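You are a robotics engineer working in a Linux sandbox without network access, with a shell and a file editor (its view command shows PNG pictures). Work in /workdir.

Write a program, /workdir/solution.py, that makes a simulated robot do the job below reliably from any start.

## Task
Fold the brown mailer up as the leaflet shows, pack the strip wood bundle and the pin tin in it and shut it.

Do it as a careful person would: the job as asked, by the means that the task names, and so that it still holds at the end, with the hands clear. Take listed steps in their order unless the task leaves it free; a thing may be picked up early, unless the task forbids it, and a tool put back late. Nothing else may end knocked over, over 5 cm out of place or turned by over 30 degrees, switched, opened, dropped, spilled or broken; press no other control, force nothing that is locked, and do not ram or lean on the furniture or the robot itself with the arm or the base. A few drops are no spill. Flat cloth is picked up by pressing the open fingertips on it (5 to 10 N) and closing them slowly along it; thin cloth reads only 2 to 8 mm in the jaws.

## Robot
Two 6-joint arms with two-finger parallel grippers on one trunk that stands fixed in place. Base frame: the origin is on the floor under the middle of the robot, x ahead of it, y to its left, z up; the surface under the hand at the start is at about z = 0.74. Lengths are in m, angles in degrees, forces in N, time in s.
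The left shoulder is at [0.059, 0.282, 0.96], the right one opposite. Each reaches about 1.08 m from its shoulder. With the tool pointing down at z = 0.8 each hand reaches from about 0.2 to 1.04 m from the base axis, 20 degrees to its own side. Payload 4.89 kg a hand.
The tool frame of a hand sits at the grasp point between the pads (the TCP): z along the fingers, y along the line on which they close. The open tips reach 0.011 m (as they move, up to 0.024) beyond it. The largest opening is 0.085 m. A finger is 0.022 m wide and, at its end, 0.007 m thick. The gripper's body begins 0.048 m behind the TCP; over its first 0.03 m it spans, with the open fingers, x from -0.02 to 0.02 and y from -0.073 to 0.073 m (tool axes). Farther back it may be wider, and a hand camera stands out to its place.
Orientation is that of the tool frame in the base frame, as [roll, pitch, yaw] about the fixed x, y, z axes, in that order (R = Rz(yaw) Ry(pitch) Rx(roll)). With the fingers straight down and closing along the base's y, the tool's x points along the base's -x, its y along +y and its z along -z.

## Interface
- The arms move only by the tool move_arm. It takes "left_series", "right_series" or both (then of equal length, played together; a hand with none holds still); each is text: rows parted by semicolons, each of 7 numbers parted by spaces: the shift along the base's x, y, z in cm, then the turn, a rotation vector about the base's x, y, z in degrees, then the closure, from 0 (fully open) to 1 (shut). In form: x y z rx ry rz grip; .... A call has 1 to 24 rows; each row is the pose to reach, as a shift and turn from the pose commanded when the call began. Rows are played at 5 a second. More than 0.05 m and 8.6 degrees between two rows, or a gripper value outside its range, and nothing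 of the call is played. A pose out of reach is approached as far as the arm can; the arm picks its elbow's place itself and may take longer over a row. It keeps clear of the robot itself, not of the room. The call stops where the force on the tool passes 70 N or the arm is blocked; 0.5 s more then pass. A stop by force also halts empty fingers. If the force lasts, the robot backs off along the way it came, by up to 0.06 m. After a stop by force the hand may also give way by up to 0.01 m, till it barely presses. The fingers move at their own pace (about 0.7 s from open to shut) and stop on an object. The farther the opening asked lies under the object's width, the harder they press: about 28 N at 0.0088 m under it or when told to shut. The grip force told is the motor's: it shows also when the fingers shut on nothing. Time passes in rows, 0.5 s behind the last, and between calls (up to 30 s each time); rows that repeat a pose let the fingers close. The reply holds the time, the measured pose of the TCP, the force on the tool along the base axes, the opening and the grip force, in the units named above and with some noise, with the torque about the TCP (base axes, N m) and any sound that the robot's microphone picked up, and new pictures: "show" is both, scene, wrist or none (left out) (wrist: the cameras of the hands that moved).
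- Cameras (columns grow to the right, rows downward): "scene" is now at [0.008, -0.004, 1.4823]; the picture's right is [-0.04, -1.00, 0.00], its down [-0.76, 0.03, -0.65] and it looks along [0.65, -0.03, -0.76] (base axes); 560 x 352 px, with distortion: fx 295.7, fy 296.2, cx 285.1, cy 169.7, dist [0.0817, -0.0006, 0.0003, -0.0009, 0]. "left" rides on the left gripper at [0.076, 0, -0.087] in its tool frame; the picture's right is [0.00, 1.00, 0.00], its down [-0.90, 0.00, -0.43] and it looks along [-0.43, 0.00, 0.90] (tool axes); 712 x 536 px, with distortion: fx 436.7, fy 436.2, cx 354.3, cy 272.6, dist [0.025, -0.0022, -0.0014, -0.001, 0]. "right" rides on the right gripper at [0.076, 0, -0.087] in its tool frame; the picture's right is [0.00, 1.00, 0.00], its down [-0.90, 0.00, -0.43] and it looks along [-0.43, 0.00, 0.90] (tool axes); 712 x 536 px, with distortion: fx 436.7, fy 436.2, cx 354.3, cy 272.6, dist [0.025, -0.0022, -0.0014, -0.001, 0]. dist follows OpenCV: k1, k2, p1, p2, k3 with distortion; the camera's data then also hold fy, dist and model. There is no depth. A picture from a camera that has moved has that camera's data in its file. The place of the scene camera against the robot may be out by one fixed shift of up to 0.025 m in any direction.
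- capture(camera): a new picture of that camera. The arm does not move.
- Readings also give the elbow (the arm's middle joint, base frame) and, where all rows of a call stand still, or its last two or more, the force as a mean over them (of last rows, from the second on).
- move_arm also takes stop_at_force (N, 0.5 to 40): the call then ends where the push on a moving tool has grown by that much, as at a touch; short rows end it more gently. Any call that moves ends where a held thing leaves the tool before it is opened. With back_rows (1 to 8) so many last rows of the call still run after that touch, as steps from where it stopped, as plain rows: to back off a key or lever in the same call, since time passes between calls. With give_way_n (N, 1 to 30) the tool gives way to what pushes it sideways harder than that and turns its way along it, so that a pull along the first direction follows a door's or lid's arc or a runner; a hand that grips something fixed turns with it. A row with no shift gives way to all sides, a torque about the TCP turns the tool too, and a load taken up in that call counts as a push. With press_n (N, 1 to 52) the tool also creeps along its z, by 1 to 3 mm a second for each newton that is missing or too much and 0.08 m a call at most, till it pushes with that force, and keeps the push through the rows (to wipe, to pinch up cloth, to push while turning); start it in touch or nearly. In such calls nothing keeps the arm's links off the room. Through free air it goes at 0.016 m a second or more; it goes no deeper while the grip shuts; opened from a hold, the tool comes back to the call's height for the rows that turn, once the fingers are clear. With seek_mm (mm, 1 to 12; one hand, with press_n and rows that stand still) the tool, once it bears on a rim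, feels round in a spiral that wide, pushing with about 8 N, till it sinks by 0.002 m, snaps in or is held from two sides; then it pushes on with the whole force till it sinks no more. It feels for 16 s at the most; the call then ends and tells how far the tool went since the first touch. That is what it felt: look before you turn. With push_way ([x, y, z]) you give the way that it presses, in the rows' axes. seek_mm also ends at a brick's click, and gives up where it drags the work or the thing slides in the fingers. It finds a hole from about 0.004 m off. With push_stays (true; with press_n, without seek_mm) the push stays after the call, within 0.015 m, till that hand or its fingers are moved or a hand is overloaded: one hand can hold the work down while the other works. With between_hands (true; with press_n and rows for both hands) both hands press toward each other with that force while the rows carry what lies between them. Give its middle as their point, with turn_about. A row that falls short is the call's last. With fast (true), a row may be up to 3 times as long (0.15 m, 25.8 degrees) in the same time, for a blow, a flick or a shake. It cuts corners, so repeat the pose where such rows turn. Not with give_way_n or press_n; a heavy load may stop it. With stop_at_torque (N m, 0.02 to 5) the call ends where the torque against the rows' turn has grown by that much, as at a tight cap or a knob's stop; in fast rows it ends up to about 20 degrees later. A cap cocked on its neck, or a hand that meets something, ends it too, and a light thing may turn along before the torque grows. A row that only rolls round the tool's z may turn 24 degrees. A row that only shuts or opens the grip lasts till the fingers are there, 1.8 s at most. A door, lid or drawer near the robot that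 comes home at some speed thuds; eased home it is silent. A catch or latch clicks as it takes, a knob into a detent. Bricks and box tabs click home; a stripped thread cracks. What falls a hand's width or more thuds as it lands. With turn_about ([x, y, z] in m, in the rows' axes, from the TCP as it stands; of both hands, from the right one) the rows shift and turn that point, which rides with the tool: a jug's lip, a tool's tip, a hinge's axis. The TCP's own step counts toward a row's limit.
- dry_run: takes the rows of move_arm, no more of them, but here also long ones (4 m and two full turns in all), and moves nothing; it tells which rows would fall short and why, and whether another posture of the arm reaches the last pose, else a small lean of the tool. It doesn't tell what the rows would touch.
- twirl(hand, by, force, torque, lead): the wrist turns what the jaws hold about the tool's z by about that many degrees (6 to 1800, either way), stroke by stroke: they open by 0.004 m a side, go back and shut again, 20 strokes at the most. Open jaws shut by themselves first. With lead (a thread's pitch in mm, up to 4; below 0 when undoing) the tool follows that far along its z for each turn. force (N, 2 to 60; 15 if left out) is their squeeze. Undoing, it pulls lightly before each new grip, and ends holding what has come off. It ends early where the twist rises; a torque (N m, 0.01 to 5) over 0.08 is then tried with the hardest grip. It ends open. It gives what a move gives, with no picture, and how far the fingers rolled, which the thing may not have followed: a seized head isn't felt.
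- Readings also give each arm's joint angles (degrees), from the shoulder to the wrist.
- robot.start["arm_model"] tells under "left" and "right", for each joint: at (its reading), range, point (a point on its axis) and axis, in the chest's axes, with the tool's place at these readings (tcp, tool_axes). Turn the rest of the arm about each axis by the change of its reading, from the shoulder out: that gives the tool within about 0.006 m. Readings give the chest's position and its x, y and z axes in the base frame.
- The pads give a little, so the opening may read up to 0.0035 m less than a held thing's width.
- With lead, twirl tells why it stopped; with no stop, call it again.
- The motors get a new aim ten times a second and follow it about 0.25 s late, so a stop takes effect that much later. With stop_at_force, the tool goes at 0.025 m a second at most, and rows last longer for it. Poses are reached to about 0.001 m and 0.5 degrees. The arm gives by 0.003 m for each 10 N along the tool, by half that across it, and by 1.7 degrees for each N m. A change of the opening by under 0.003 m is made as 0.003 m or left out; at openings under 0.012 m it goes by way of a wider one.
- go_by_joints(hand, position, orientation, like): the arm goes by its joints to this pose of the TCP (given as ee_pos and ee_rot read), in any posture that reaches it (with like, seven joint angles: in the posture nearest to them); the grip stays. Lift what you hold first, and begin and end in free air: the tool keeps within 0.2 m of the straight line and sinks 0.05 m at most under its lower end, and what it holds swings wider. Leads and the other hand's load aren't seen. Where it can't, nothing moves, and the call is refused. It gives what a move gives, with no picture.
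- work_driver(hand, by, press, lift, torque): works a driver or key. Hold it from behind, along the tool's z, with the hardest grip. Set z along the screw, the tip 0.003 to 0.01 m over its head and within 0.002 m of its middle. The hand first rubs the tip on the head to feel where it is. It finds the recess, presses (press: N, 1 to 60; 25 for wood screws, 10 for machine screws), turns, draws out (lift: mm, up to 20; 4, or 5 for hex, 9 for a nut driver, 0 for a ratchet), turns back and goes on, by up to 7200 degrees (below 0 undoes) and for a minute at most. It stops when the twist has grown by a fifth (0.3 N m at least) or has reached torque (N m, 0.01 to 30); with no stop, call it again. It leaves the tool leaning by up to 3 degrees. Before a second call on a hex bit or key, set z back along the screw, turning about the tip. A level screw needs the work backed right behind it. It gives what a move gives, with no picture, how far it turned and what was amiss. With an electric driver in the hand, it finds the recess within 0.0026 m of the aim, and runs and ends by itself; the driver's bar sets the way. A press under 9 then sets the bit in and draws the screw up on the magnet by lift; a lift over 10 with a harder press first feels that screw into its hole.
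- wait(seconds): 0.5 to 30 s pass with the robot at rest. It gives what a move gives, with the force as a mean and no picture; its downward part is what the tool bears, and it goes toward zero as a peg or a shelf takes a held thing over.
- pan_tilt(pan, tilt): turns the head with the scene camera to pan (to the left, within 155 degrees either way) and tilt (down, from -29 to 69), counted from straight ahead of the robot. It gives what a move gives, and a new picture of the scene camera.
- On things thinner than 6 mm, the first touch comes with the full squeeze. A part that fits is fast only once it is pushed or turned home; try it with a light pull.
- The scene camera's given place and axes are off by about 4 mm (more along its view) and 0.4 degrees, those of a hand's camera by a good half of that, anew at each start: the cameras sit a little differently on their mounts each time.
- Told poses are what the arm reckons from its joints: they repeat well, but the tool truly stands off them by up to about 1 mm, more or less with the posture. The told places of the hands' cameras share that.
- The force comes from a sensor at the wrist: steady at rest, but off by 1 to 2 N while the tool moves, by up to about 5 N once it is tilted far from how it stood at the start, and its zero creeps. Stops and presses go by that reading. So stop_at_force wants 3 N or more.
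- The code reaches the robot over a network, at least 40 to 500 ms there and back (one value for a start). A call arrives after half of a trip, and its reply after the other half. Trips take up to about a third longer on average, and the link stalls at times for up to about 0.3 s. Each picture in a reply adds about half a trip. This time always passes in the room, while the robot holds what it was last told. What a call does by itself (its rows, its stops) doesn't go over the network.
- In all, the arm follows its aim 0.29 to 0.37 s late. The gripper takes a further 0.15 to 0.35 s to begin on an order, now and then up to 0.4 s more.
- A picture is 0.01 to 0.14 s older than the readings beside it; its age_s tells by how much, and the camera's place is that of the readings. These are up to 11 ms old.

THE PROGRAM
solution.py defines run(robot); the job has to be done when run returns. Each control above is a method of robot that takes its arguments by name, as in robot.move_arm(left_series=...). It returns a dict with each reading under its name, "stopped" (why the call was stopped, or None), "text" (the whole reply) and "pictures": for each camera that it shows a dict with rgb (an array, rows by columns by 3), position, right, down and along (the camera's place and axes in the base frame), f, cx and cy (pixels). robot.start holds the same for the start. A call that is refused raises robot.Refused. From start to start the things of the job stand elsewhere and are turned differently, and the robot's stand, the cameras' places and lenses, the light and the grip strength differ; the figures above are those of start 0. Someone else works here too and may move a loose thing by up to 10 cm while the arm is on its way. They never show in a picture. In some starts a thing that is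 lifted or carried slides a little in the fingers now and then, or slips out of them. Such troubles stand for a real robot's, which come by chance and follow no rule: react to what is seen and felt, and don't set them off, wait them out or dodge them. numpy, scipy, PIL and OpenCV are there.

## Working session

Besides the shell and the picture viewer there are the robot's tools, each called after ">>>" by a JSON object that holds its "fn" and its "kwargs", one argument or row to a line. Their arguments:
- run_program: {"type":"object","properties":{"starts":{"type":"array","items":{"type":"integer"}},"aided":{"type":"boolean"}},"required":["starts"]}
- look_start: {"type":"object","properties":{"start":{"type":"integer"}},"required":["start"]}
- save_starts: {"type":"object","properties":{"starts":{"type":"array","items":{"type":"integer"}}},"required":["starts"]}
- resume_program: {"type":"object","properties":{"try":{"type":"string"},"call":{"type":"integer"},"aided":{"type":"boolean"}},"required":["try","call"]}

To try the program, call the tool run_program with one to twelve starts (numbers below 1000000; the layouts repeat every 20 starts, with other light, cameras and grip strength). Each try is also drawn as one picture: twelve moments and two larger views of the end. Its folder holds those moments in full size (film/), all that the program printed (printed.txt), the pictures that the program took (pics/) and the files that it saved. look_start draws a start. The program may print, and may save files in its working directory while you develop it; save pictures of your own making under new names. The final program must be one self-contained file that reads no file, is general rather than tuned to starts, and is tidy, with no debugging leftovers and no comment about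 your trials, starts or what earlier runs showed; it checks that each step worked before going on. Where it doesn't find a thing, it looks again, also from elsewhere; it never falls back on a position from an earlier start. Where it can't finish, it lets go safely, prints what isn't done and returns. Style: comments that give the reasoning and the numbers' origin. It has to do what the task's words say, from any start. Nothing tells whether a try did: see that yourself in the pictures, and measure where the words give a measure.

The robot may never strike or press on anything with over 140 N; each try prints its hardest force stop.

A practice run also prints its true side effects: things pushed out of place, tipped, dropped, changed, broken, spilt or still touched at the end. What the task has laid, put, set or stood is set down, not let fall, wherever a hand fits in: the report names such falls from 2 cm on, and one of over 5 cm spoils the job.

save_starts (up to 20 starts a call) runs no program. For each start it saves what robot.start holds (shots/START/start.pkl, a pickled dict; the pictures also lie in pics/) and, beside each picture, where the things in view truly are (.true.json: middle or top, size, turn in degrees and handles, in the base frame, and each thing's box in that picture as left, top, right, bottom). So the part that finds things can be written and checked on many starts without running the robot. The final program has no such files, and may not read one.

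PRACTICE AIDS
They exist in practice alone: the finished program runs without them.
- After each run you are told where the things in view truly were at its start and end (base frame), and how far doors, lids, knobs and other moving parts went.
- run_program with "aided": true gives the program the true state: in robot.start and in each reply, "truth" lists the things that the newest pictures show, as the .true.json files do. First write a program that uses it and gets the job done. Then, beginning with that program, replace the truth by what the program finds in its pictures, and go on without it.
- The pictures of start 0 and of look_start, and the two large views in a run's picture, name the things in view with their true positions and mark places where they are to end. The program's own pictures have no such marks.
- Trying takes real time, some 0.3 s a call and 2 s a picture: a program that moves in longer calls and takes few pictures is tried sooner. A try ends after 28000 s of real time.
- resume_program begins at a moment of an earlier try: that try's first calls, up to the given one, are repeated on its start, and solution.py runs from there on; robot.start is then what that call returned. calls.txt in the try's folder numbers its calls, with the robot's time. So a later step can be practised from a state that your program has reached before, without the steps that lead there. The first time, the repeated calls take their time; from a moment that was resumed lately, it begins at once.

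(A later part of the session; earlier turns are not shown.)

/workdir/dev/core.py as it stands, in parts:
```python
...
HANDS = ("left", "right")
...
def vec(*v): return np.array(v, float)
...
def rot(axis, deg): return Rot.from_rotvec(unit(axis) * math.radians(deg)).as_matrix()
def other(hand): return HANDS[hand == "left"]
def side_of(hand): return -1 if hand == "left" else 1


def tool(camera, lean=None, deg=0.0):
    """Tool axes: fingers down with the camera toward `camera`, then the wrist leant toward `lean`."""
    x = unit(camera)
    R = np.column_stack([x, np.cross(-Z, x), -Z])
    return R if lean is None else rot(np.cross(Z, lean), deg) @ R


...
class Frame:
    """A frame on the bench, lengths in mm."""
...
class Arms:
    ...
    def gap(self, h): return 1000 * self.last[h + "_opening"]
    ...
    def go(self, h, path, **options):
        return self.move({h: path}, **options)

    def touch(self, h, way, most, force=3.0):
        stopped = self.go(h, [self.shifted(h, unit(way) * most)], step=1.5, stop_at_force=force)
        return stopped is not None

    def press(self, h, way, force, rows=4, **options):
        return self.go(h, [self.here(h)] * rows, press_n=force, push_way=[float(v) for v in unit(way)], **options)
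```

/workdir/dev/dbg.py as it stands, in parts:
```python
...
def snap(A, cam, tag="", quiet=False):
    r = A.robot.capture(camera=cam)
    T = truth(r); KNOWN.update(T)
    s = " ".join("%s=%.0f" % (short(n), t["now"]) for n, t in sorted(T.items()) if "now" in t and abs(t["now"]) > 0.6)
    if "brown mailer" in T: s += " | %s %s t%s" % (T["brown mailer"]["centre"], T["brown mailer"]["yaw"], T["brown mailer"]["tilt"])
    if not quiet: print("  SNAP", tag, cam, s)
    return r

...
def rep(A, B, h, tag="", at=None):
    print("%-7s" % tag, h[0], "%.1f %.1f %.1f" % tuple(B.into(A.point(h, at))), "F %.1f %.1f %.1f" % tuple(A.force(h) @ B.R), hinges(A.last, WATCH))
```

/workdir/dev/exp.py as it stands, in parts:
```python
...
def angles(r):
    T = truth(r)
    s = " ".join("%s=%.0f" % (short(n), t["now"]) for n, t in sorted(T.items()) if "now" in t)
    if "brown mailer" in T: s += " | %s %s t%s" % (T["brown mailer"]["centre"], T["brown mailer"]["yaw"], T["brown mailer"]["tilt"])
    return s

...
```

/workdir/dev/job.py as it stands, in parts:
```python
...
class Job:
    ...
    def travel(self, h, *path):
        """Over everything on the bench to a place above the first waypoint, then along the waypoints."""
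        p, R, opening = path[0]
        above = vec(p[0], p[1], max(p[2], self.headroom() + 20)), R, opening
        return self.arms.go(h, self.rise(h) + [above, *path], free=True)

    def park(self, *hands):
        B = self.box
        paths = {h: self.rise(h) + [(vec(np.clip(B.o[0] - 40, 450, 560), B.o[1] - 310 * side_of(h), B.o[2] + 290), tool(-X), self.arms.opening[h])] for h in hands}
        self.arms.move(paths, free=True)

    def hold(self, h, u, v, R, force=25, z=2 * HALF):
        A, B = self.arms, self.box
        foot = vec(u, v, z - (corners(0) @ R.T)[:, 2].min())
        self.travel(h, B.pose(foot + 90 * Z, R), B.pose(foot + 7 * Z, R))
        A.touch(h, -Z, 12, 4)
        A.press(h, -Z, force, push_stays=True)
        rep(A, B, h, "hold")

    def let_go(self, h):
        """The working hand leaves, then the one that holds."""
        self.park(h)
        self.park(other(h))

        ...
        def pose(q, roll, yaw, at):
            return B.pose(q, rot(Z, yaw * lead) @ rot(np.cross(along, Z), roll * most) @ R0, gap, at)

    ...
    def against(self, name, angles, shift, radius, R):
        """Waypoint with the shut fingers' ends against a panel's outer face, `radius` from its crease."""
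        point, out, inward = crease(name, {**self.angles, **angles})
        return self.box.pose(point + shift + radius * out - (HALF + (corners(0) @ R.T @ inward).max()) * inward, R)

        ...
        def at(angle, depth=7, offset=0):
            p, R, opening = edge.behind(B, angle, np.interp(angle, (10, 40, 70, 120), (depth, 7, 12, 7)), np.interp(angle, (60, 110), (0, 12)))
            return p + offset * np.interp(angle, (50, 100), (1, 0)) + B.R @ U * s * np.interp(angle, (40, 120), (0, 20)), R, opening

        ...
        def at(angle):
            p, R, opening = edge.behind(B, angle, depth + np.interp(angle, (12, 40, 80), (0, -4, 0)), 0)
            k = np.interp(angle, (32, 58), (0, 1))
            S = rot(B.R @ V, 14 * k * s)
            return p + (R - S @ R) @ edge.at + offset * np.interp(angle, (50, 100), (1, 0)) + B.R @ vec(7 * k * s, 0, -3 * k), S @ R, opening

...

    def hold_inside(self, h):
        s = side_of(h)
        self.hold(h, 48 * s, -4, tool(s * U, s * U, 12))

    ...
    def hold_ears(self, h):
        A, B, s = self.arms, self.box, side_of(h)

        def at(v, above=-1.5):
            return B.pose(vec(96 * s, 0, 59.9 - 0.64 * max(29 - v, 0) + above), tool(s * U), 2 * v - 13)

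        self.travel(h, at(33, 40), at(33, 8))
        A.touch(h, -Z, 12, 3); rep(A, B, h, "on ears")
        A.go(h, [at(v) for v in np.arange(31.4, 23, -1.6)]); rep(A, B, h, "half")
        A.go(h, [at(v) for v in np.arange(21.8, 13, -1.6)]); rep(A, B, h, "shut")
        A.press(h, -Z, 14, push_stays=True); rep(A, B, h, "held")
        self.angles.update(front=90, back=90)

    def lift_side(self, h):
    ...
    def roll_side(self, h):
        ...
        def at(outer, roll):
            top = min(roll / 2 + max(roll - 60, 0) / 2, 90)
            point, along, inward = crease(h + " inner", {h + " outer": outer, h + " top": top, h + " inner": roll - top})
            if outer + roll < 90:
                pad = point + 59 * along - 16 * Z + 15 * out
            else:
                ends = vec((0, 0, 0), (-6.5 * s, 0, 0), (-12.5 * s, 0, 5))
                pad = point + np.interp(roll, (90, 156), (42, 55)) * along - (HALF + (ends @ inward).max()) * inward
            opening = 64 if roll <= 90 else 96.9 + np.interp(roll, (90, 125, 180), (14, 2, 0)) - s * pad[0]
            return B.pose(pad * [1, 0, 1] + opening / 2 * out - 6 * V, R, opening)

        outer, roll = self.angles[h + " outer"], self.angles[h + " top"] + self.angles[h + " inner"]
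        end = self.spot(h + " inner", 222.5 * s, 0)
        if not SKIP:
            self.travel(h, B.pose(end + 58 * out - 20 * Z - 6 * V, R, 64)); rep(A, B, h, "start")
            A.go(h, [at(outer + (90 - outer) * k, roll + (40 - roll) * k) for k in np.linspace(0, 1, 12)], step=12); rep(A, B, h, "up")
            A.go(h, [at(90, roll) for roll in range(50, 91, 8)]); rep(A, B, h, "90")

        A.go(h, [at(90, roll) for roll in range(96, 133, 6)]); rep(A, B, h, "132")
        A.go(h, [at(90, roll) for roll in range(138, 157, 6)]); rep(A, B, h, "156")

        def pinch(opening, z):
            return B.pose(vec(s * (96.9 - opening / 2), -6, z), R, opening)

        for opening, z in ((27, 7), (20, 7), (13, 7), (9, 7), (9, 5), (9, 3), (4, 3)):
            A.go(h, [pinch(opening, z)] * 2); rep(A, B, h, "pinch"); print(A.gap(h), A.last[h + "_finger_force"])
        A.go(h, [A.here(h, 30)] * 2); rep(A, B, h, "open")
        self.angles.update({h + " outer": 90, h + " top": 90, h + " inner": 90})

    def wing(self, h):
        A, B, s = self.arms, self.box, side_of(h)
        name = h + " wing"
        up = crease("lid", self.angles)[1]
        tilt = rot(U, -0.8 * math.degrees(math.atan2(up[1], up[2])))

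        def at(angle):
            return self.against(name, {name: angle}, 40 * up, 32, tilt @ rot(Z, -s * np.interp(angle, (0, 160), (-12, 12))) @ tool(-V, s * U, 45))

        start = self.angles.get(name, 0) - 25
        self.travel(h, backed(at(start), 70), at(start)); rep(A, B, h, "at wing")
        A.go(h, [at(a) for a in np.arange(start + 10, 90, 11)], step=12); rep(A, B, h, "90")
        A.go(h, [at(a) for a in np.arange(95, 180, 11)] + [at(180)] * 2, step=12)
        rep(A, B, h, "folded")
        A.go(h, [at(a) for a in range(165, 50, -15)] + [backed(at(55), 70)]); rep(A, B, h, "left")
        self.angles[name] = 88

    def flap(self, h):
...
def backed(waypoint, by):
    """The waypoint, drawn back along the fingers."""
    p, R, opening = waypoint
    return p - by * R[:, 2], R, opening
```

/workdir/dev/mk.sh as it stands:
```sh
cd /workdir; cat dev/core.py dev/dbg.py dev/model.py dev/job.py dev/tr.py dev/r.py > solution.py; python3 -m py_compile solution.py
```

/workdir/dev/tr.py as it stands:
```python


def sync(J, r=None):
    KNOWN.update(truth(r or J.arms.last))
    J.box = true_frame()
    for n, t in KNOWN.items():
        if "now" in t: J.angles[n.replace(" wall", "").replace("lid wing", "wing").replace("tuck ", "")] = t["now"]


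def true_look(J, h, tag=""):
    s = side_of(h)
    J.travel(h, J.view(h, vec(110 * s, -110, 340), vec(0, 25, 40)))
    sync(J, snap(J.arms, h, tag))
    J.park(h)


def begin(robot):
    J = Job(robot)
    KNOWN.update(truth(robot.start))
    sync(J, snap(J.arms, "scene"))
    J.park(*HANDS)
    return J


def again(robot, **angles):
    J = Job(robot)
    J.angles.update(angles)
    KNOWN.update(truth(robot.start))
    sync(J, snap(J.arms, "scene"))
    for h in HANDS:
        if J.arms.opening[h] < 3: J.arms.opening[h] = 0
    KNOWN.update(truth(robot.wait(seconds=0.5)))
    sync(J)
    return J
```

>>> {"fn": "resume_program", "kwargs": {
  "try": "029_start4",
  "call": 109,
  "aided": true
}}

```text
start 4: the program ran to its end; ended at 288 s after 10 calls; force stops 0; side effects: mailer right front ear is still touched; mailer right back ear is still touched; picture: runs/031_start4/film.png
truly, at the start (base frame, m): brown mailer middle [0.635, -0.137, 0.741], turned -92.0 degrees; strip wood bundle middle [0.724, 0.182, 0.749], turned 26.0 degrees; brown mailer inside top [0.639, -0.137, 0.743], turned -92.0 degrees; pin tin middle [0.698, -0.461, 0.749], turned -95.0 degrees; brown mailer left inner wall middle [0.643, 0.056, 0.741], turned to -0.0 degrees (shut 90.0, open 0.0); brown mailer left wall top middle [0.641, 0.023, 0.741], turned to -0.0 degrees (shut 90.0, open 0.0); brown mailer left outer wall middle [0.64, -0.011, 0.741], turned to -0.0 degrees (shut 90.0, open 0.0); brown mailer left back ear middle [0.72, -0.025, 0.741], turned to 0.0 degrees (shut 90.0, open 0.0); brown mailer left front ear middle [0.559, -0.019, 0.741], turned to -0.0 degrees (shut 90.0, open 0.0); brown mailer right inner wall middle [0.628, -0.33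, 0.741], turned to -0.0 degrees (shut 90.0, open 0.0); brown mailer right wall top middle [0.63, -0.298, 0.741], turned to -0.0 degrees (shut 90.0, open 0.0); brown mailer right outer wall middle [0.631, -0.264, 0.741], turned to -0.0 degrees (shut 90.0, open 0.0); brown mailer left lid wing middle [0.802, -0.037, 0.741], turned to 0.0 degrees (shut 90.0, open 0.0); brown mailer right front ear middle [0.551, -0.249, 0.741], turned to -0.0 degrees (shut 90.0, open 0.0); brown mailer right back ear middle [0.712, -0.255, 0.741], turned to 0.0 degrees (shut 90.0, open 0.0); brown mailer back wall middle [0.718, -0.14, 0.741], turned to -0.0 degrees (shut 90.0, open 0.0)
truly, at the end (base frame, m): brown mailer middle [0.639, -0.139, 0.741], turned -91.0 degrees; strip wood bundle middle [0.724, 0.182, 0.749], turned 26.0 degrees; brown mailer inside top [0.643, -0.139, 0.743], turned -91.0 degrees; pin tin middle [0.698, -0.461, 0.749], turned -95.0 degrees; brown mailer left outer wall middle [0.64, -0.043, 0.772], turned to 89.8 degrees (shut 90.0, open 0.0); brown mailer left inner wall middle [0.64, -0.05, 0.775], turned to 106.5 degrees (shut 90.0, open 0.0); brown mailer left front ear middle [0.612, -0.046, 0.77], turned to 89.5 degrees (shut 90.0, open 0.0); brown mailer left wall top middle [0.64, -0.046, 0.804], turned to 72.5 degrees (shut 90.0, open 0.0); brown mailer right back ear middle [0.666, -0.234, 0.77], turned to 83.7 degrees (shut 90.0, open 0.0); brown mailer right front ear middle [0.609, -0.233, 0.77], turned to 82.6 degrees (shut 90.0, open 0.0); brown mailer right outer wall middle [0.637, -0.265, 0.742], turned to 0.9 degrees (shut 90.0, open 0.0); brown mailer right lid wing middle [0.714, -0.247, 0.845], turned to 3.2 degrees (shut 90.0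, open 0.0); brown mailer right wall top middle [0.636, -0.299, 0.742], turned to 0.0 degrees (shut 90.0, open 0.0); brown mailer front wall middle [0.588, -0.138, 0.772], turned to 91.0 degrees (shut 90.0, open 0.0); brown mailer back wall middle [0.69, -0.14, 0.772], turned to 90.9 degrees (shut 90.0, open 0.0); brown mailer left lid wing middle [0.719, -0.033, 0.844], turned to 0.0 degrees (shut 90.0, open 0.0)
truly, parts that move: brown mailer left inner wall turns from 90 (shut) to 0 (open) degrees: -0 at the start, -0 to 109.7 on the way, 106.5 at the end; brown mailer left wall top turns from 90 (shut) to 0 (open) degrees: -0 at the start, -0 to 79.4 on the way, 72.5 at the end; brown mailer left outer wall turns from 90 (shut) to 0 (open) degrees: -0 at the start, -0 to 90.4 on the way, 89.8 at the end; brown mailer left back ear turns from 90 (shut) to 0 (open) degrees: 0 at the start, 0 to 0 on the way, 0 at the end; brown mailer left front ear turns from 90 (shut) to 0 (open) degrees: -0 at the start, -0 to 89.9 on the way, 89.5 at the end; brown mailer right inner wall turns from 90 (shut) to 0 (open) degrees: -0 at the start, -0 to -0 on the way, -0 at the end; brown mailer right wall top turns from 90 (shut) to 0 (open) degrees: -0 at the start, -0 to -0 on the way, 0 at the end; brown mailer right outer wall turns from 90 (shut) to 0 (open) degrees: -0 at the start, -0 to 2.3 on the way, 0.9 at the end
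  SNAP  scene BW=91 FW=91 LFE=90 LIW=110 LOW=90 LWT=70 RBE=82 RFE=81 RLW=3 | [0.639, -0.138, 0.741] -91.0 t0
begin   l -92.6 -6.0 7.4 F -2.3 0.2 -0.4 LFE=90 LIW=110 LOW=90 LWT=70
pinch   l -91.9 -6.0 15.1 F -0.2 0.3 -2.2 LFE=90 LIW=110 LOW=90 LWT=70
10.5 3.5
pinch   l -92.4 -6.2 15.1 F 0.2 0.5 -2.8 LFE=90 LIW=109 LOW=90 LWT=71
10.0 13.7
pinch   l -92.7 -6.1 12.8 F -0.2 0.4 -1.3 LFE=90 LIW=108 LOW=90 LWT=72
9.5 13.4
pinch   l -91.8 -6.2 9.7 F -1.3 -0.0 -0.5 LFE=90 LIW=108 LOW=90 LWT=72
9.2 12.7
pinch   l -91.6 -5.6 7.4 F -0.3 1.2 2.0 LFE=90 LIW=108 LOW=90 LWT=73
9.2 12.5
pinch   l -91.6 -5.7 7.6 F 0.1 1.2 2.5 LFE=90 LIW=108 LOW=90 LWT=73
9.2 12.3
pinch   l -91.6 -5.7 7.6 F -1.1 -0.7 8.9 LFE=90 LIW=108 LOW=90 LWT=73
9.2 12.4
open    l -91.7 -5.9 8.1 F -0.1 -0.0 -0.2 LFE=90 LIW=106 LOW=90 LWT=72
```

```bash
cd /workdir; cat > dev/r.py <<'E'
def run(robot):
    global WATCH
    J = again(robot, front=90, back=90, lid=-35)
    A, B = J.arms, Frame([639, -138, 740], -91)
    J.box = B
    J.angles.update({"left outer": 90, "left top": 72, "left inner": 107})
    WATCH = ("left",)
    h, s, R = "left", -1, tool(-V)
    def pinch(opening, z):
        return B.pose(vec(s * 92.0, -6, z), R, opening)
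    A.opening[h] = 9
    rep(A, B, h, "begin")
    for opening, z in ((13, 7.5), (13, 12), (0, 12)):
        A.go(h, [pinch(opening, z)] * 3); rep(A, B, h, "pinch"); print(A.gap(h), A.last[h + "_finger_force"])
    for f in (15, 25, 35, 45):
        A.press(h, -Z, f, 4); rep(A, B, h, "press"); print(A.gap(h), A.last[h + "_finger_force"])
    A.go(h, [pinch(30, 10)] * 2); rep(A, B, h, "open")
E
sh dev/mk.sh
```

```text
(no output)
```

>>> {"fn": "resume_program", "kwargs": {
  "try": "029_start4",
  "call": 109,
  "aided": true
}}

```text
start 4: the program ran to its end; ended at 285 s after 10 calls; force stops 0; side effects: mailer is still touched; mailer right front ear is still touched; mailer right back ear is still touched; picture: runs/032_start4/film.png
truly, at the start (base frame, m): brown mailer middle [0.635, -0.137, 0.741], turned -92.0 degrees; strip wood bundle middle [0.724, 0.182, 0.749], turned 26.0 degrees; brown mailer inside top [0.639, -0.137, 0.743], turned -92.0 degrees; pin tin middle [0.698, -0.461, 0.749], turned -95.0 degrees; brown mailer left inner wall middle [0.643, 0.056, 0.741], turned to -0.0 degrees (shut 90.0, open 0.0); brown mailer left wall top middle [0.641, 0.023, 0.741], turned to -0.0 degrees (shut 90.0, open 0.0); brown mailer left outer wall middle [0.64, -0.011, 0.741], turned to -0.0 degrees (shut 90.0, open 0.0); brown mailer left back ear middle [0.72, -0.025, 0.741], turned to 0.0 degrees (shut 90.0, open 0.0); brown mailer left front ear middle [0.559, -0.019, 0.741], turned to -0.0 degrees (shut 90.0, open 0.0); brown mailer right inner wall middle [0.628, -0.33, 0.741], turned to -0.0 degrees (shut 90.0, open 0.0); brown mailer right wall top middle [0.63, -0.298, 0.741], turned to -0.0 degrees (shut 90.0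, open 0.0); brown mailer right outer wall middle [0.631, -0.264, 0.741], turned to -0.0 degrees (shut 90.0, open 0.0); brown mailer left lid wing middle [0.802, -0.037, 0.741], turned to 0.0 degrees (shut 90.0, open 0.0); brown mailer right front ear middle [0.551, -0.249, 0.741], turned to -0.0 degrees (shut 90.0, open 0.0); brown mailer right back ear middle [0.712, -0.255, 0.741], turned to 0.0 degrees (shut 90.0, open 0.0); brown mailer back wall middle [0.718, -0.14, 0.741], turned to -0.0 degrees (shut 90.0, open 0.0)
truly, at the end (base frame, m): brown mailer middle [0.639, -0.138, 0.741], turned -91.0 degrees; strip wood bundle middle [0.724, 0.182, 0.749], turned 26.0 degrees; brown mailer inside top [0.643, -0.138, 0.743], turned -91.0 degrees; pin tin middle [0.698, -0.461, 0.749], turned -95.0 degrees; brown mailer left outer wall middle [0.64, -0.042, 0.772], turned to 89.6 degrees (shut 90.0, open 0.0); brown mailer left inner wall middle [0.64, -0.049, 0.774], turned to 97.9 degrees (shut 90.0, open 0.0); brown mailer left front ear middle [0.612, -0.045, 0.77], turned to 89.5 degrees (shut 90.0, open 0.0); brown mailer left wall top middle [0.64, -0.046, 0.803], turned to 81.3 degrees (shut 90.0, open 0.0); brown mailer right back ear middle [0.666, -0.234, 0.77], turned to 82.8 degrees (shut 90.0, open 0.0); brown mailer right front ear middle [0.609, -0.233, 0.77], turned to 81.7 degrees (shut 90.0, open 0.0); brown mailer right outer wall middle [0.637, -0.265, 0.742], turned to 0.0 degrees (shut 90.0, open 0.0); brown mailer right lid wing middle [0.715, -0.246, 0.845], turned to 3.2 degrees (shut 90.0, open 0.0); brown mailer right wall top middle [0.636, -0.299, 0.742], turned to 0.0 degrees (shut 90.0, open 0.0); brown mailer front wall middle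 [0.588, -0.137, 0.772], turned to 90.9 degrees (shut 90.0, open 0.0); brown mailer back wall middle [0.69, -0.139, 0.772], turned to 90.9 degrees (shut 90.0, open 0.0); brown mailer right inner wall middle [0.636, -0.332, 0.742], turned to -0.0 degrees (shut 90.0, open 0.0)
truly, parts that move: brown mailer left inner wall turns from 90 (shut) to 0 (open) degrees: -0 at the start, -0 to 109.7 on the way, 97.9 at the end; brown mailer left wall top turns from 90 (shut) to 0 (open) degrees: -0 at the start, -0 to 82.1 on the way, 81.3 at the end; brown mailer left outer wall turns from 90 (shut) to 0 (open) degrees: -0 at the start, -0 to 90 on the way, 89.6 at the end; brown mailer left back ear turns from 90 (shut) to 0 (open) degrees: 0 at the start, 0 to 0 on the way, 0 at the end; brown mailer left front ear turns from 90 (shut) to 0 (open) degrees: -0 at the start, -0 to 89.5 on the way, 89.5 at the end; brown mailer right inner wall turns from 90 (shut) to 0 (open) degrees: -0 at the start, -0 to -0 on the way, -0 at the end; brown mailer right wall top turns from 90 (shut) to 0 (open) degrees: -0 at the start, -0 to -0 on the way, 0 at the end; brown mailer right outer wall turns from 90 (shut) to 0 (open) degrees: -0 at the start, -0 to -0 on the way, 0 at the end
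  SNAP  scene BW=91 FW=91 LFE=90 LIW=110 LOW=90 LWT=70 RBE=82 RFE=81 RLW=3 | [0.639, -0.138, 0.741] -91.0 t0
begin   l -92.6 -6.0 7.4 F -2.3 0.2 -0.4 LFE=90 LIW=110 LOW=90 LWT=70
pinch   l -92.2 -5.6 7.5 F 0.1 -0.2 -0.3 LFE=90 LIW=109 LOW=90 LWT=70
13.2 0.0
pinch   l -92.3 -5.4 11.4 F 0.1 0.0 -0.3 LFE=90 LIW=109 LOW=90 LWT=70
13.2 0.1
pinch   l -92.4 -5.4 11.8 F -1.4 -0.0 -0.4 LFE=90 LIW=109 LOW=90 LWT=71
9.2 25.7
press   l -92.4 -5.3 11.7 F -5.6 -3.6 14.3 LFE=90 LIW=109 LOW=90 LWT=71
9.2 25.8
press   l -92.4 -5.3 11.7 F -4.7 -6.4 24.3 LFE=90 LIW=109 LOW=90 LWT=72
9.2 25.7
press   l -92.2 -5.2 11.3 F -6.4 -8.8 33.4 LFE=90 LIW=104 LOW=90 LWT=77
9.2 25.6
  TXT heard: click
press   l -92.2 -3.8 3.7 F -8.9 -6.7 35.6 LFE=90 LIW=98 LOW=90 LWT=82
9.2 25.7
open    l -91.5 -5.7 3.3 F -0.9 0.7 2.5 LFE=90 LIW=98 LOW=90 LWT=81
```

```bash
cd /workdir; python3 - <<'E'
s=open('dev/job.py').read()
old=s[s.index('        if not SKIP:'):s.index('    def wing(self, h):')]
new='''        self.travel(h, B.pose(end + 58 * out - 20 * Z - 6 * V, R, 64)); rep(A, B, h, "start")
        A.go(h, [at(outer + (90 - outer) * k, roll + (40 - roll) * k) for k in np.linspace(0, 1, 12)], step=12); rep(A, B, h, "up")
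        A.go(h, [at(90, roll) for roll in range(50, 91, 8)]); rep(A, B, h, "90")
        A.go(h, [at(90, roll) for roll in range(96, 133, 6)]); rep(A, B, h, "132")
        A.go(h, [at(90, roll) for roll in range(138, 157, 6)]); rep(A, B, h, "156")

        def pinch(opening, z=10):
            return B.pose(vec(s * (96.9 - max(opening, 10) / 2), -6, z), R, opening)

        A.go(h, [pinch(o) for o in (27, 23.5, 20, 16.5, 13, 13)]); rep(A, B, h, "13")
        A.go(h, [pinch(0)] * 2); rep(A, B, h, "pinch"); print(A.gap(h), A.last[h + "_finger_force"])
        A.press(h, -Z, 48, 8); rep(A, B, h, "drag")
        A.go(h, [pinch(0, 6), pinch(24, 6), pinch(24, 8)]); rep(A, B, h, "open")
        A.go(h, [pinch(24, 80), B.pose(vec(85 * s, -6, 80), R), B.pose(vec(85 * s, -6, 71), R)], free=True)
        A.touch(h, -Z, 12); rep(A, B, h, "touch")
        A.press(h, -Z, 15, 6); rep(A, B, h, "seated")
        self.angles.update({h + " outer": 90, h + " top": 90, h + " inner": 90})

'''
s=s.replace(old,new)
s=s.replace("np.interp(roll, (90, 156), (42, 55))","np.interp(roll, (90, 156), (42, 54))")
s=s.replace("A.press(h, -Z, 14, push_stays=True); rep(A, B, h, \"held\")","A.press(h, -Z, 8, 6, push_stays=True); rep(A, B, h, \"held\")")
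open('dev/job.py','w').write(s)
E
cat > dev/r.py <<'E'
def run(robot):
    global WATCH
    J = again(robot, front=90, back=90, lid=-35)
    J.angles.update({"left outer": 90, "left top": 90, "left inner": 90})
    WATCH = ("right", "front wall", "back wall")
    J.hold("left", -35, -4, tool(-U, -U, 12))
    J.lift_side("right")
    J.roll_side("right")
    J.let_go("right")
    true_look(J, "left")
E
sh dev/mk.sh; tail -3 runs/030_start4/calls.txt
```

```text
128 307.1 s move_arm
129 307.1 s capture
130 309.5 s move_arm
```

>>> {"fn": "resume_program", "kwargs": {
  "try": "030_start4",
  "call": 130,
  "aided": true
}}

```text
start 4: the program ran to its end; ended at 390 s after 34 calls; force stops 0; side effects: none; picture: runs/033_start4/film.png
truly, at the start (base frame, m): brown mailer middle [0.635, -0.137, 0.741], turned -92.0 degrees; strip wood bundle middle [0.724, 0.182, 0.749], turned 26.0 degrees; brown mailer inside top [0.639, -0.137, 0.743], turned -92.0 degrees; pin tin middle [0.698, -0.461, 0.749], turned -95.0 degrees; brown mailer left inner wall middle [0.643, 0.056, 0.741], turned to -0.0 degrees (shut 90.0, open 0.0); brown mailer left wall top middle [0.641, 0.023, 0.741], turned to -0.0 degrees (shut 90.0, open 0.0); brown mailer left outer wall middle [0.64, -0.011, 0.741], turned to -0.0 degrees (shut 90.0, open 0.0); brown mailer left back ear middle [0.72, -0.025, 0.741], turned to 0.0 degrees (shut 90.0, open 0.0); brown mailer left front ear middle [0.559, -0.019, 0.741], turned to -0.0 degrees (shut 90.0, open 0.0); brown mailer right inner wall middle [0.628, -0.33, 0.741], turned to -0.0 degrees (shut 90.0, open 0.0); brown mailer right wall top middle [0.63, -0.298, 0.741], turned to -0.0 degrees (shut 90.0, open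 0.0); brown mailer right outer wall middle [0.631, -0.264, 0.741], turned to -0.0 degrees (shut 90.0, open 0.0); brown mailer left lid wing middle [0.802, -0.037, 0.741], turned to 0.0 degrees (shut 90.0, open 0.0); brown mailer right front ear middle [0.551, -0.249, 0.741], turned to -0.0 degrees (shut 90.0, open 0.0); brown mailer right back ear middle [0.712, -0.255, 0.741], turned to 0.0 degrees (shut 90.0, open 0.0); brown mailer back wall middle [0.718, -0.14, 0.741], turned to -0.0 degrees (shut 90.0, open 0.0)
truly, at the end (base frame, m): brown mailer middle [0.64, -0.137, 0.741], turned -91.0 degrees; strip wood bundle middle [0.724, 0.182, 0.749], turned 26.0 degrees; brown mailer inside top [0.644, -0.138, 0.743], turned -91.0 degrees; pin tin middle [0.698, -0.461, 0.749], turned -95.0 degrees; brown mailer right lid wing middle [0.718, -0.245, 0.844], turned to 3.2 degrees (shut 90.0, open 0.0); brown mailer left lid wing middle [0.722, -0.032, 0.843], turned to 0.0 degrees (shut 90.0, open 0.0); brown mailer right wall top middle [0.638, -0.23, 0.802], turned to 94.7 degrees (shut 90.0, open 0.0); brown mailer left wall top middle [0.641, -0.045, 0.802], turned to 94.7 degrees (shut 90.0, open 0.0); brown mailer left front ear middle [0.612, -0.044, 0.771], turned to 89.4 degrees (shut 90.0, open 0.0); brown mailer right outer wall middle [0.638, -0.233, 0.772], turned to 89.6 degrees (shut 90.0, open 0.0); brown mailer left outer wall middle [0.641, -0.041, 0.772], turned to 89.6 degrees (shut 90.0, open 0.0); brown mailer right inner wall middle [0.638, -0.226, 0.772], turned to 84.6 degrees (shut 90.0, open 0.0); brown mailer left inner wall middle [0.641, -0.049, 0.772], turned to 84.6 degrees (shut 90.0, open 0.0); brown mailer tuck flap middle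 [0.765, -0.139, 0.906], turned to -0.7 degrees (shut 90.0, open 0.0); brown mailer lid middle [0.721, -0.139, 0.843], turned to -34.8 degrees (shut 90.0, open 0.0); brown mailer front wall middle [0.588, -0.137, 0.772], turned to 89.4 degrees (shut 90.0, open 0.0)
truly, parts that move: brown mailer left inner wall turns from 90 (shut) to 0 (open) degrees: -0 at the start, -0 to 107.4 on the way, 84.6 at the end; brown mailer left wall top turns from 90 (shut) to 0 (open) degrees: -0 at the start, -0 to 94.9 on the way, 94.7 at the end; brown mailer left outer wall turns from 90 (shut) to 0 (open) degrees: -0 at the start, -0 to 90.4 on the way, 89.6 at the end; brown mailer left back ear turns from 90 (shut) to 0 (open) degrees: 0 at the start, 0 to 0 on the way, 0 at the end; brown mailer left front ear turns from 90 (shut) to 0 (open) degrees: -0 at the start, -0 to 90 on the way, 89.4 at the end; brown mailer right inner wall turns from 90 (shut) to 0 (open) degrees: -0 at the start, -0 to 108.2 on the way, 84.6 at the end; brown mailer right wall top turns from 90 (shut) to 0 (open) degrees: -0 at the start, -0 to 99.5 on the way, 94.7 at the end; brown mailer right outer wall turns from 90 (shut) to 0 (open) degrees: -0 at the start, -0 to 90.4 on the way, 89.6 at the end
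  SNAP  scene LFE=89 LIW=85 LOW=90 LWT=95 RBE=82 RFE=81 RLW=3 TF=-1 | [0.639, -0.138, 0.741] -91.0 t0
hold    l -35.0 -4.2 4.9 F -3.4 -6.5 24.1 BW=90 FW=90 RBE=82 RFE=81 RLW=3
floor 0.4
edge    r 222.3 -26.5 -0.3 F 6.0 1.5 -0.1 BW=90 FW=90 RFE=81
walked  r 219.9 0.6 2.7 F 5.8 0.2 0.4 BW=90 FW=90 RFE=81 RIW=6 ROW=4 RWT=6
   angle 10.0 depth 20.2 offset [-0.8 -0.   0.4]
20      r 205.2 0.1 28.4 F -1.3 0.6 -0.2 BW=90 FW=90 RFE=81 RIW=8 ROW=12 RWT=8
44      r 180.2 0.1 77.8 F -0.9 0.3 -0.7 BW=89 FW=89 RFE=83 RIW=8 RLW=3 ROW=36 RWT=9
92      r 92.6 -0.3 108.7 F 0.4 0.6 -0.5 BW=89 FW=89 RBE=89 RFE=89 RIW=6 RLW=3 ROW=88 RWT=7
20      r 205.1 -0.6 28.5 F -1.6 0.7 0.5 BW=89 FW=89 RFE=84 RIW=1 ROW=40 RWT=1
start   r 245.5 -6.0 67.5 F -0.5 0.5 0.1 BW=89 FW=89 RBE=84 RFE=84 RIW=1 RWT=1
up      r 104.0 -5.6 106.0 F 2.3 0.5 0.0 BW=89 FW=89 RBE=90 RFE=90 RIW=14 RLW=3 ROW=90 RWT=24
90      r 78.8 -5.6 67.8 F 0.6 1.1 1.0 BW=89 FW=89 RBE=90 RFE=90 RIW=12 RLW=3 ROW=90 RWT=75
132     r 74.1 -5.8 31.3 F -0.3 1.1 2.6 BW=89 FW=89 RBE=90 RFE=90 RIW=28 RLW=3 ROW=90 RWT=100
STOP stopped in row 4 (right hand): the held thing left the tool; the commanded 
156     r 81.3 -6.0 14.0 F 0.6 1.3 2.3 BW=89 FW=89 RBE=90 RFE=90 RIW=56 RLW=3 ROW=90 RWT=99
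13      r 87.9 -5.8 12.3 F -5.0 -1.8 6.5 BW=89 FW=89 RBE=89 RFE=89 RIW=92 RLW=3 ROW=89 RWT=78
pinch   r 92.4 -5.9 12.8 F 2.4 0.0 6.3 BW=89 FW=89 RBE=90 RFE=90 RIW=108 RLW=3 ROW=90 RWT=72
9.2 22.9
  TXT heard: click
drag    r 92.1 -4.2 2.8 F 4.0 -8.4 46.0 BW=89 FW=89 RBE=90 RFE=90 RIW=96 RLW=3 ROW=90 RWT=85
open    r 85.4 -5.9 2.5 F 2.6 0.6 1.2 BW=89 FW=89 RBE=90 RFE=90 RIW=94 RLW=3 ROW=90 RWT=85
touch   r 84.6 -6.4 64.6 F -0.0 0.2 0.7 BW=89 FW=89 RBE=89 RFE=89 RIW=94 RLW=3 ROW=90 RWT=85
seated  r 83.5 -5.7 60.3 F -4.8 -1.4 13.4 BW=89 FW=89 RBE=89 RFE=89 RIW=84 RLW=3 ROW=90 RWT=95
  SNAP  left BW=89 FW=89 LFE=89 LIW=85 LOW=90 LWT=95 LID=-35 RIW=85 RLW=3 RWT=95 TF=-1 | [0.64, -0.137, 0.741] -91.0 t0
```

```bash
cd /workdir; python3 - <<'E'
s=open('dev/job.py').read()
s=s.replace('''        A.go(h, [pinch(0, 6), pinch(24, 6), pinch(24, 8)]); rep(A, B, h, "open")
        A.go(h, [pinch(24, 80), B.pose(vec(85 * s, -6, 80), R), B.pose(vec(85 * s, -6, 71), R)], free=True)''','''        A.go(h, [pinch(0, 5)] + [B.pose(vec(92 * s, -6, z), R, 24) for z in (5, 5, 80)] + [B.pose(vec(85 * s, -6, z), R) for z in (80, 71)], free=True)''')
s=s.replace('A.press(h, -Z, 15, 6); rep(A, B, h, "seated")','A.press(h, -Z, 12, 6); rep(A, B, h, "seated")')
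s=s.replace('''    def hold_inside(self, h):
        s = side_of(h)
        self.hold(h, 48 * s, -4, tool(s * U, s * U, 12))''','''    def hold_inside(self, h, u=48):
        s = side_of(h)
        self.hold(h, u * s, -4, tool(s * U, s * U, 12))''')
open('dev/job.py','w').write(s)
E
cat > dev/r.py <<'E'
def run(robot):
    global WATCH
    J = again(robot, front=90, back=90, lid=-35)
    J.angles.update({h + " " + n: 90 for h in HANDS for n in ("outer", "top", "inner", "front ear", "back ear")})
    WATCH = ("wing", "lid", "flap")
    true_look(J, "left")
    for h in HANDS:
        J.hold_inside(other(h), 35)
        J.wing(h)
        J.park(h)
    true_look(J, "right")
    J.flap("right")
    J.let_go("right")
    true_look(J, "right")
E
sh dev/mk.sh; tail -1 runs/033_start4/calls.txt
```

```text
164 390.3 s move_arm
```

>>> {"fn": "resume_program", "kwargs": {
  "try": "033_start4",
  "call": 164,
  "aided": true
}}

```text
start 4: the program ran to its end; ended at 478 s after 34 calls; force stops 0; side effects: none; picture: runs/034_start4/film.png
truly, at the start (base frame, m): brown mailer middle [0.635, -0.137, 0.741], turned -92.0 degrees; strip wood bundle middle [0.724, 0.182, 0.749], turned 26.0 degrees; brown mailer inside top [0.639, -0.137, 0.743], turned -92.0 degrees; pin tin middle [0.698, -0.461, 0.749], turned -95.0 degrees; brown mailer left inner wall middle [0.643, 0.056, 0.741], turned to -0.0 degrees (shut 90.0, open 0.0); brown mailer left wall top middle [0.641, 0.023, 0.741], turned to -0.0 degrees (shut 90.0, open 0.0); brown mailer left outer wall middle [0.64, -0.011, 0.741], turned to -0.0 degrees (shut 90.0, open 0.0); brown mailer left back ear middle [0.72, -0.025, 0.741], turned to 0.0 degrees (shut 90.0, open 0.0); brown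 mailer left front ear middle [0.559, -0.019, 0.741], turned to -0.0 degrees (shut 90.0, open 0.0); brown mailer right inner wall middle [0.628, -0.33, 0.741], turned to -0.0 degrees (shut 90.0, open 0.0); brown mailer right wall top middle [0.63, -0.298, 0.741], turned to -0.0 degrees (shut 90.0, open 0.0); brown mailer right outer wall middle [0.631, -0.264, 0.741], turned to -0.0 degrees (shut 90.0, open 0.0); brown mailer left lid wing middle [0.802, -0.037, 0.741], turned to 0.0 degrees (shut 90.0, open 0.0); brown mailer right front ear middle [0.551, -0.249, 0.741], turned to -0.0 degrees (shut 90.0, open 0.0); brown mailer right back ear middle [0.712, -0.255, 0.741], turned to 0.0 degrees (shut 90.0, open 0.0); brown mailer back wall middle [0.718, -0.14, 0.741], turned to -0.0 degrees (shut 90.0, open 0.0)
truly, at the end (base frame, m): brown mailer middle [0.651, -0.135, 0.741], turned -86.0 degrees; strip wood bundle middle [0.724, 0.182, 0.749], turned 26.0 degrees; brown mailer inside top [0.655, -0.135, 0.743], turned -86.0 degrees; pin tin middle [0.698, -0.461, 0.749], turned -95.0 degrees; brown mailer left lid wing middle [0.708, -0.041, 0.856], turned to 74.8 degrees (shut 90.0, open 0.0); brown mailer left wall top middle [0.645, -0.043, 0.802], turned to 94.6 degrees (shut 90.0, open 0.0); brown mailer right lid wing middle [0.719, -0.22, 0.856], turned to 77.9 degrees (shut 90.0, open 0.0); brown mailer right wall top middle [0.657, -0.228, 0.802], turned to 94.4 degrees (shut 90.0, open 0.0); brown mailer left front ear middle [0.616, -0.044, 0.771], turned to 89.4 degrees (shut 90.0, open 0.0); brown mailer left outer wall middle [0.645, -0.039, 0.772], turned to 89.6 degrees (shut 90.0, open 0.0); brown mailer left inner wall middle [0.645,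 -0.046, 0.772], turned to 84.8 degrees (shut 90.0, open 0.0); brown mailer right outer wall middle [0.657, -0.231, 0.772], turned to 89.6 degrees (shut 90.0, open 0.0); brown mailer right inner wall middle [0.657, -0.224, 0.772], turned to 84.9 degrees (shut 90.0, open 0.0); brown mailer tuck flap middle [0.775, -0.127, 0.906], turned to -0.7 degrees (shut 90.0, open 0.0); brown mailer lid middle [0.731, -0.13, 0.843], turned to -35.2 degrees (shut 90.0, open 0.0); brown mailer front wall middle [0.599, -0.138, 0.772], turned to 89.4 degrees (shut 90.0, open 0.0)
truly, parts that move: brown mailer left inner wall turns from 90 (shut) to 0 (open) degrees: -0 at the start, -0 to 84.8 on the way, 84.8 at the end; brown mailer left wall top turns from 90 (shut) to 0 (open) degrees: -0 at the start, -0 to 94.7 on the way, 94.6 at the end; brown mailer left outer wall turns from 90 (shut) to 0 (open) degrees: -0 at the start, -0 to 89.6 on the way, 89.6 at the end; brown mailer left back ear turns from 90 (shut) to 0 (open) degrees: 0 at the start, 0 to 0 on the way, 0 at the end; brown mailer left front ear turns from 90 (shut) to 0 (open) degrees: -0 at the start, -0 to 89.4 on the way, 89.4 at the end; brown mailer right inner wall turns from 90 (shut) to 0 (open) degrees: -0 at the start, -0 to 108.2 on the way, 84.9 at the end; brown mailer right wall top turns from 90 (shut) to 0 (open) degrees: -0 at the start, -0 to 99.5 on the way, 94.4 at the end; brown mailer right outer wall turns from 90 (shut) to 0 (open) degrees: -0 at the start, -0 to 90.4 on the way, 89.6 at the end
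  SNAP  scene LIW=85 LOW=90 LWT=95 LID=-35 RBE=89 RFE=89 RIW=85 RLW=3 ROW=90 RWT=95 TF=-1 | [0.64, -0.137, 0.741] -91.0 t0
  SNAP  left BW=89 FW=89 LFE=89 LIW=85 LOW=90 LWT=95 LID=-35 RIW=85 RLW=3 RWT=95 TF=-1 | [0.64, -0.137, 0.741] -91.0 t0
hold    r 34.5 -4.3 4.5 F -0.3 -6.8 26.3 LID=-35 RLW=3
at wing l -107.9 96.6 79.1 F -0.9 2.3 0.7 LID=-35
90      l -96.8 50.5 112.6 F -3.0 3.2 -1.0 LLW=73 LID=-20
folded  l -52.7 65.1 101.8 F -1.5 0.8 0.9 LLW=159 LID=-46
left    l -162.4 86.4 147.9 F -1.1 1.8 -0.3 LLW=82 LID=-41 RLW=3
hold    l -34.6 -3.9 5.1 F -3.7 -6.2 25.0 LID=-41
at wing r 109.0 94.1 78.6 F -2.8 2.3 0.7 LLW=82 LID=-41 RLW=3
90      r 94.8 49.3 111.2 F 0.0 3.0 -1.6 LLW=75 LID=-12 RLW=82
folded  r 52.7 64.7 100.7 F -1.6 0.6 2.3 LID=-37 RLW=150
left    r 162.0 86.2 145.5 F -2.8 1.9 0.2 LLW=75 LID=-34 RLW=78
  SNAP  right BW=90 FW=89 LFE=89 LIW=85 LLW=75 LOW=90 LWT=95 LID=-34 RFE=89 RIW=85 ROW=90 RWT=94 | [0.652, -0.134, 0.741] -86.0 t0
STOP out of reach
  TXT right hand out of reach, approached as far as the arm can: row 12 (row 12: joint 3 at its end (1 is at the shoulder); short by 0.004 m and 1.0 degrees
STOP out of reach
  TXT right hand out of reach, approached as far as the arm can: row 1 (row 1: joint 3 at its end (1 is at the shoulder); short by 0.019 m and 4.0 degrees)
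grip    r 75.0 105.8 222.1 F -0.9 3.1 -0.9 LLW=75 LID=-34 TF=-1
0.0
STOP out of reach
  TXT right hand out of reach, approached as far as the arm can: row 1 (row 1: joint 3 at its end (1 is at the shoulder); short by 0.028 m and 6.0 degrees)
folded  r 70.7 105.6 213.3 F -0.8 2.8 -0.8 LLW=75 LID=-34 RLW=78 TF=-1
back    r 38.2 100.4 161.7 F 0.2 -0.4 0.8 LLW=75 LID=-35 RLW=78 TF=-1
left    r 37.7 74.7 217.3 F -0.2 -0.1 0.6 LLW=75 LID=-35 RLW=78 TF=-1
  SNAP  right BW=90 FW=89 LIW=85 LLW=75 LWT=95 LID=-35 RFE=89 RIW=85 RLW=78 ROW=90 RWT=94 TF=-1 | [0.651, -0.135, 0.741] -86.0 t0
```

```bash
cd /workdir
cat > dev/r.py <<'E'
def run(robot):
    global WATCH
    J = again(robot, front=90, back=90, lid=-35)
    J.angles.update({h + " " + n: 90 for h in HANDS for n in ("outer", "top", "inner", "front ear", "back ear")})
    WATCH = ("wing", "lid", "flap")
    true_look(J, "left")
    A, B = J.arms, J.box
    J.hold("left", -96, -38, tool(-U, -U, 35), 20, z=64)
    h = "right"
    def at(lid):
        return J.against("lid", {"lid": lid}, 20 * U, 80, rot(V, 25) @ tool(U, V, np.interp(lid, (-40, 0, 40), (45, 30, 0))))
    J.travel(h, backed(at(-55), 0)[:1] + at(-55)[1:]) if False else None
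    p, R, o = at(-50)
    J.travel(h, (p + B.R @ vec(90, 30, 0), R, o), at(-50)); rep(A, B, h, "behind")
    for a in ((-40, -30, -20, -10, 0, 10), (14, 18, 22), (26, 30), (35, 40), (46, 52, 58), (65, 72, 80, 87)):
        A.go(h, [at(x) for x in a] + [at(a[-1])]); rep(A, B, h, str(a[-1]))
        if a[-1] in (22, 58): snap(A, "left"); snap(A, "scene")
    A.go(h, [at(x) for x in (70, 55, 40, 25, 10)]); rep(A, B, h, "back")
    J.let_go("right")
    true_look(J, "right")
E
sh dev/mk.sh; tail -1 runs/034_start4/calls.txt
```

```text
198 478.1 s move_arm
```

>>> {"fn": "resume_program", "kwargs": {
  "try": "034_start4",
  "call": 198,
  "aided": true
}}

```text
start 4: the program ran to its end; ended at 522 s after 25 calls; force stops 0; side effects: none; picture: runs/035_start4/film.png
truly, at the start (base frame, m): brown mailer middle [0.635, -0.137, 0.741], turned -92.0 degrees; strip wood bundle middle [0.724, 0.182, 0.749], turned 26.0 degrees; brown mailer inside top [0.639, -0.137, 0.743], turned -92.0 degrees; pin tin middle [0.698, -0.461, 0.749], turned -95.0 degrees; brown mailer left inner wall middle [0.643, 0.056, 0.741], turned to -0.0 degrees (shut 90.0, open 0.0); brown mailer left wall top middle [0.641, 0.023, 0.741], turned to -0.0 degrees (shut 90.0, open 0.0); brown mailer left outer wall middle [0.64, -0.011, 0.741], turned to -0.0 degrees (shut 90.0, open 0.0); brown mailer left back ear middle [0.72, -0.025, 0.741], turned to 0.0 degrees (shut 90.0, open 0.0); brown mailer left front ear middle [0.559, -0.019, 0.741], turned to -0.0 degrees (shut 90.0, open 0.0); brown mailer right inner wall middle [0.628, -0.33, 0.741], turned to -0.0 degrees (shut 90.0, open 0.0); brown mailer right wall top middle [0.63, -0.298, 0.741], turned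 to -0.0 degrees (shut 90.0, open 0.0); brown mailer right outer wall middle [0.631, -0.264, 0.741], turned to -0.0 degrees (shut 90.0, open 0.0); brown mailer left lid wing middle [0.802, -0.037, 0.741], turned to 0.0 degrees (shut 90.0, open 0.0); brown mailer right front ear middle [0.551, -0.249, 0.741], turned to -0.0 degrees (shut 90.0, open 0.0); brown mailer right back ear middle [0.712, -0.255, 0.741], turned to 0.0 degrees (shut 90.0, open 0.0); brown mailer back wall middle [0.718, -0.14, 0.741], turned to -0.0 degrees (shut 90.0, open 0.0)
truly, at the end (base frame, m): brown mailer middle [0.651, -0.136, 0.741], turned -86.0 degrees; strip wood bundle middle [0.724, 0.182, 0.749], turned 26.0 degrees; brown mailer inside top [0.655, -0.135, 0.743], turned -86.0 degrees; pin tin middle [0.698, -0.461, 0.749], turned -95.0 degrees; brown mailer left lid wing middle [0.707, -0.041, 0.856], turned to 74.8 degrees (shut 90.0, open 0.0); brown mailer left wall top middle [0.645, -0.043, 0.802], turned to 94.1 degrees (shut 90.0, open 0.0); brown mailer right lid wing middle [0.719, -0.22, 0.856], turned to 77.9 degrees (shut 90.0, open 0.0); brown mailer right wall top middle [0.657, -0.228, 0.802], turned to 94.4 degrees (shut 90.0, open 0.0); brown mailer left outer wall middle [0.644, -0.04, 0.772], turned to 89.6 degrees (shut 90.0, open 0.0); brown mailer right outer wall middle [0.658, -0.232, 0.772], turned to 89.6 degrees (shut 90.0, open 0.0); brown mailer right inner wall middle [0.657, -0.224, 0.772], turned to 84.9 degrees (shut 90.0, open 0.0); brown mailer right back ear middle [0.686, -0.226, 0.771], turned to 89.4 degrees (shut 90.0, open 0.0); brown mailer tuck flap middle [0.775, -0.127, 0.906], turned to -0.7 degrees (shut 90.0, open 0.0); brown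 mailer lid middle [0.731, -0.13, 0.843], turned to -35.1 degrees (shut 90.0, open 0.0); brown mailer front wall middle [0.599, -0.139, 0.772], turned to 89.4 degrees (shut 90.0, open 0.0); brown mailer back wall middle [0.702, -0.132, 0.772], turned to 90.0 degrees (shut 90.0, open 0.0)
truly, parts that move: brown mailer left inner wall turns from 90 (shut) to 0 (open) degrees: -0 at the start, -0 to 85.2 on the way, 85.2 at the end; brown mailer left wall top turns from 90 (shut) to 0 (open) degrees: -0 at the start, -0 to 94.7 on the way, 94.1 at the end; brown mailer left outer wall turns from 90 (shut) to 0 (open) degrees: -0 at the start, -0 to 90.4 on the way, 89.6 at the end; brown mailer left back ear turns from 90 (shut) to 0 (open) degrees: 0 at the start, 0 to 0 on the way, 0 at the end; brown mailer left front ear turns from 90 (shut) to 0 (open) degrees: -0 at the start, -0 to 90 on the way, 89.4 at the end; brown mailer right inner wall turns from 90 (shut) to 0 (open) degrees: -0 at the start, -0 to 84.9 on the way, 84.9 at the end; brown mailer right wall top turns from 90 (shut) to 0 (open) degrees: -0 at the start, -0 to 94.7 on the way, 94.4 at the end; brown mailer right outer wall turns from 90 (shut) to 0 (open) degrees: -0 at the start, -0 to 89.6 on the way, 89.6 at the end
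  SNAP  scene FW=89 LFE=89 LIW=85 LLW=75 LOW=90 LWT=95 LID=-35 RIW=85 RLW=78 ROW=90 RWT=94 TF=-1 | [0.651, -0.135, 0.741] -86.0 t0
  SNAP  left BW=90 FW=89 LFE=89 LIW=85 LLW=75 LOW=90 LWT=95 LID=-35 RIW=85 RLW=78 RWT=94 TF=-1 | [0.651, -0.135, 0.741] -86.0 t0
hold    l -96.6 -37.5 62.4 F -2.9 -1.7 18.5 LLW=75 LID=-35 TF=-1
STOP out of reach
  TXT right hand out of reach, approached as far as the arm can: row 14 (row 14: joint 3 at its end (1 is at the shoulder); short by 0.023 m and 8.0 degrees
behind  r 144.5 100.2 234.7 F -2.2 2.5 -1.3 LLW=75 LID=-35 RLW=78 TF=-1
STOP out of reach
  TXT right hand out of reach, approached as far as the arm can: row 1 (row 1: joint 3 at its end (1 is at the shoulder); short by 0.012 m and 2.0 degrees)
10      r 128.3 100.4 218.4 F -1.6 2.8 -0.5 LLW=75 LID=-35 RLW=78 TF=-1
22      r 19.5 32.0 139.7 F -1.6 1.4 -0.2 LLW=75 LID=-35 RLW=78 TF=-1
  SNAP  left BW=90 FW=89 LLW=75 LOW=90 LWT=94 LID=-35 RBE=89 RIW=85 RLW=78 ROW=90 RWT=94 TF=-1 | [0.651, -0.135, 0.741] -86.0 t0
  SNAP  scene BW=90 FW=89 LLW=75 LOW=90 LWT=94 LID=-35 RBE=89 RIW=85 RLW=78 ROW=90 RWT=94 TF=-1 | [0.651, -0.135, 0.741] -86.0 t0
30      r 20.1 20.7 136.5 F -1.2 1.0 -1.0 LLW=75 LID=-35 RLW=78 TF=-1
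40      r 19.8 8.6 130.7 F -1.4 1.1 0.6 LLW=75 LID=-35 RLW=78 TF=-1
58      r 20.0 -11.4 111.6 F -1.7 0.5 0.6 LLW=75 LID=-35 RLW=78 TF=-1
  SNAP  left BW=90 FW=89 LLW=75 LOW=90 LWT=94 LID=-35 RBE=89 RIW=85 RLW=78 ROW=90 RWT=94 TF=-1 | [0.651, -0.135, 0.741] -86.0 t0
  SNAP  scene BW=90 FW=89 LLW=75 LOW=90 LWT=94 LID=-35 RBE=89 RIW=85 RLW=78 ROW=90 RWT=94 TF=-1 | [0.651, -0.135, 0.741] -86.0 t0
87      r 19.7 -28.2 72.5 F -1.1 0.2 0.2 LLW=75 LID=-35 RLW=78 TF=-1
back    r 19.7 48.0 142.6 F -1.8 1.6 -0.5 LLW=75 LID=-35 RLW=78 TF=-1
  SNAP  right BW=90 FW=89 LLW=75 LWT=94 LID=-35 RBE=89 RFE=89 RIW=85 RLW=78 ROW=90 RWT=94 TF=-1 | [0.651, -0.136, 0.741] -86.0 t0
```

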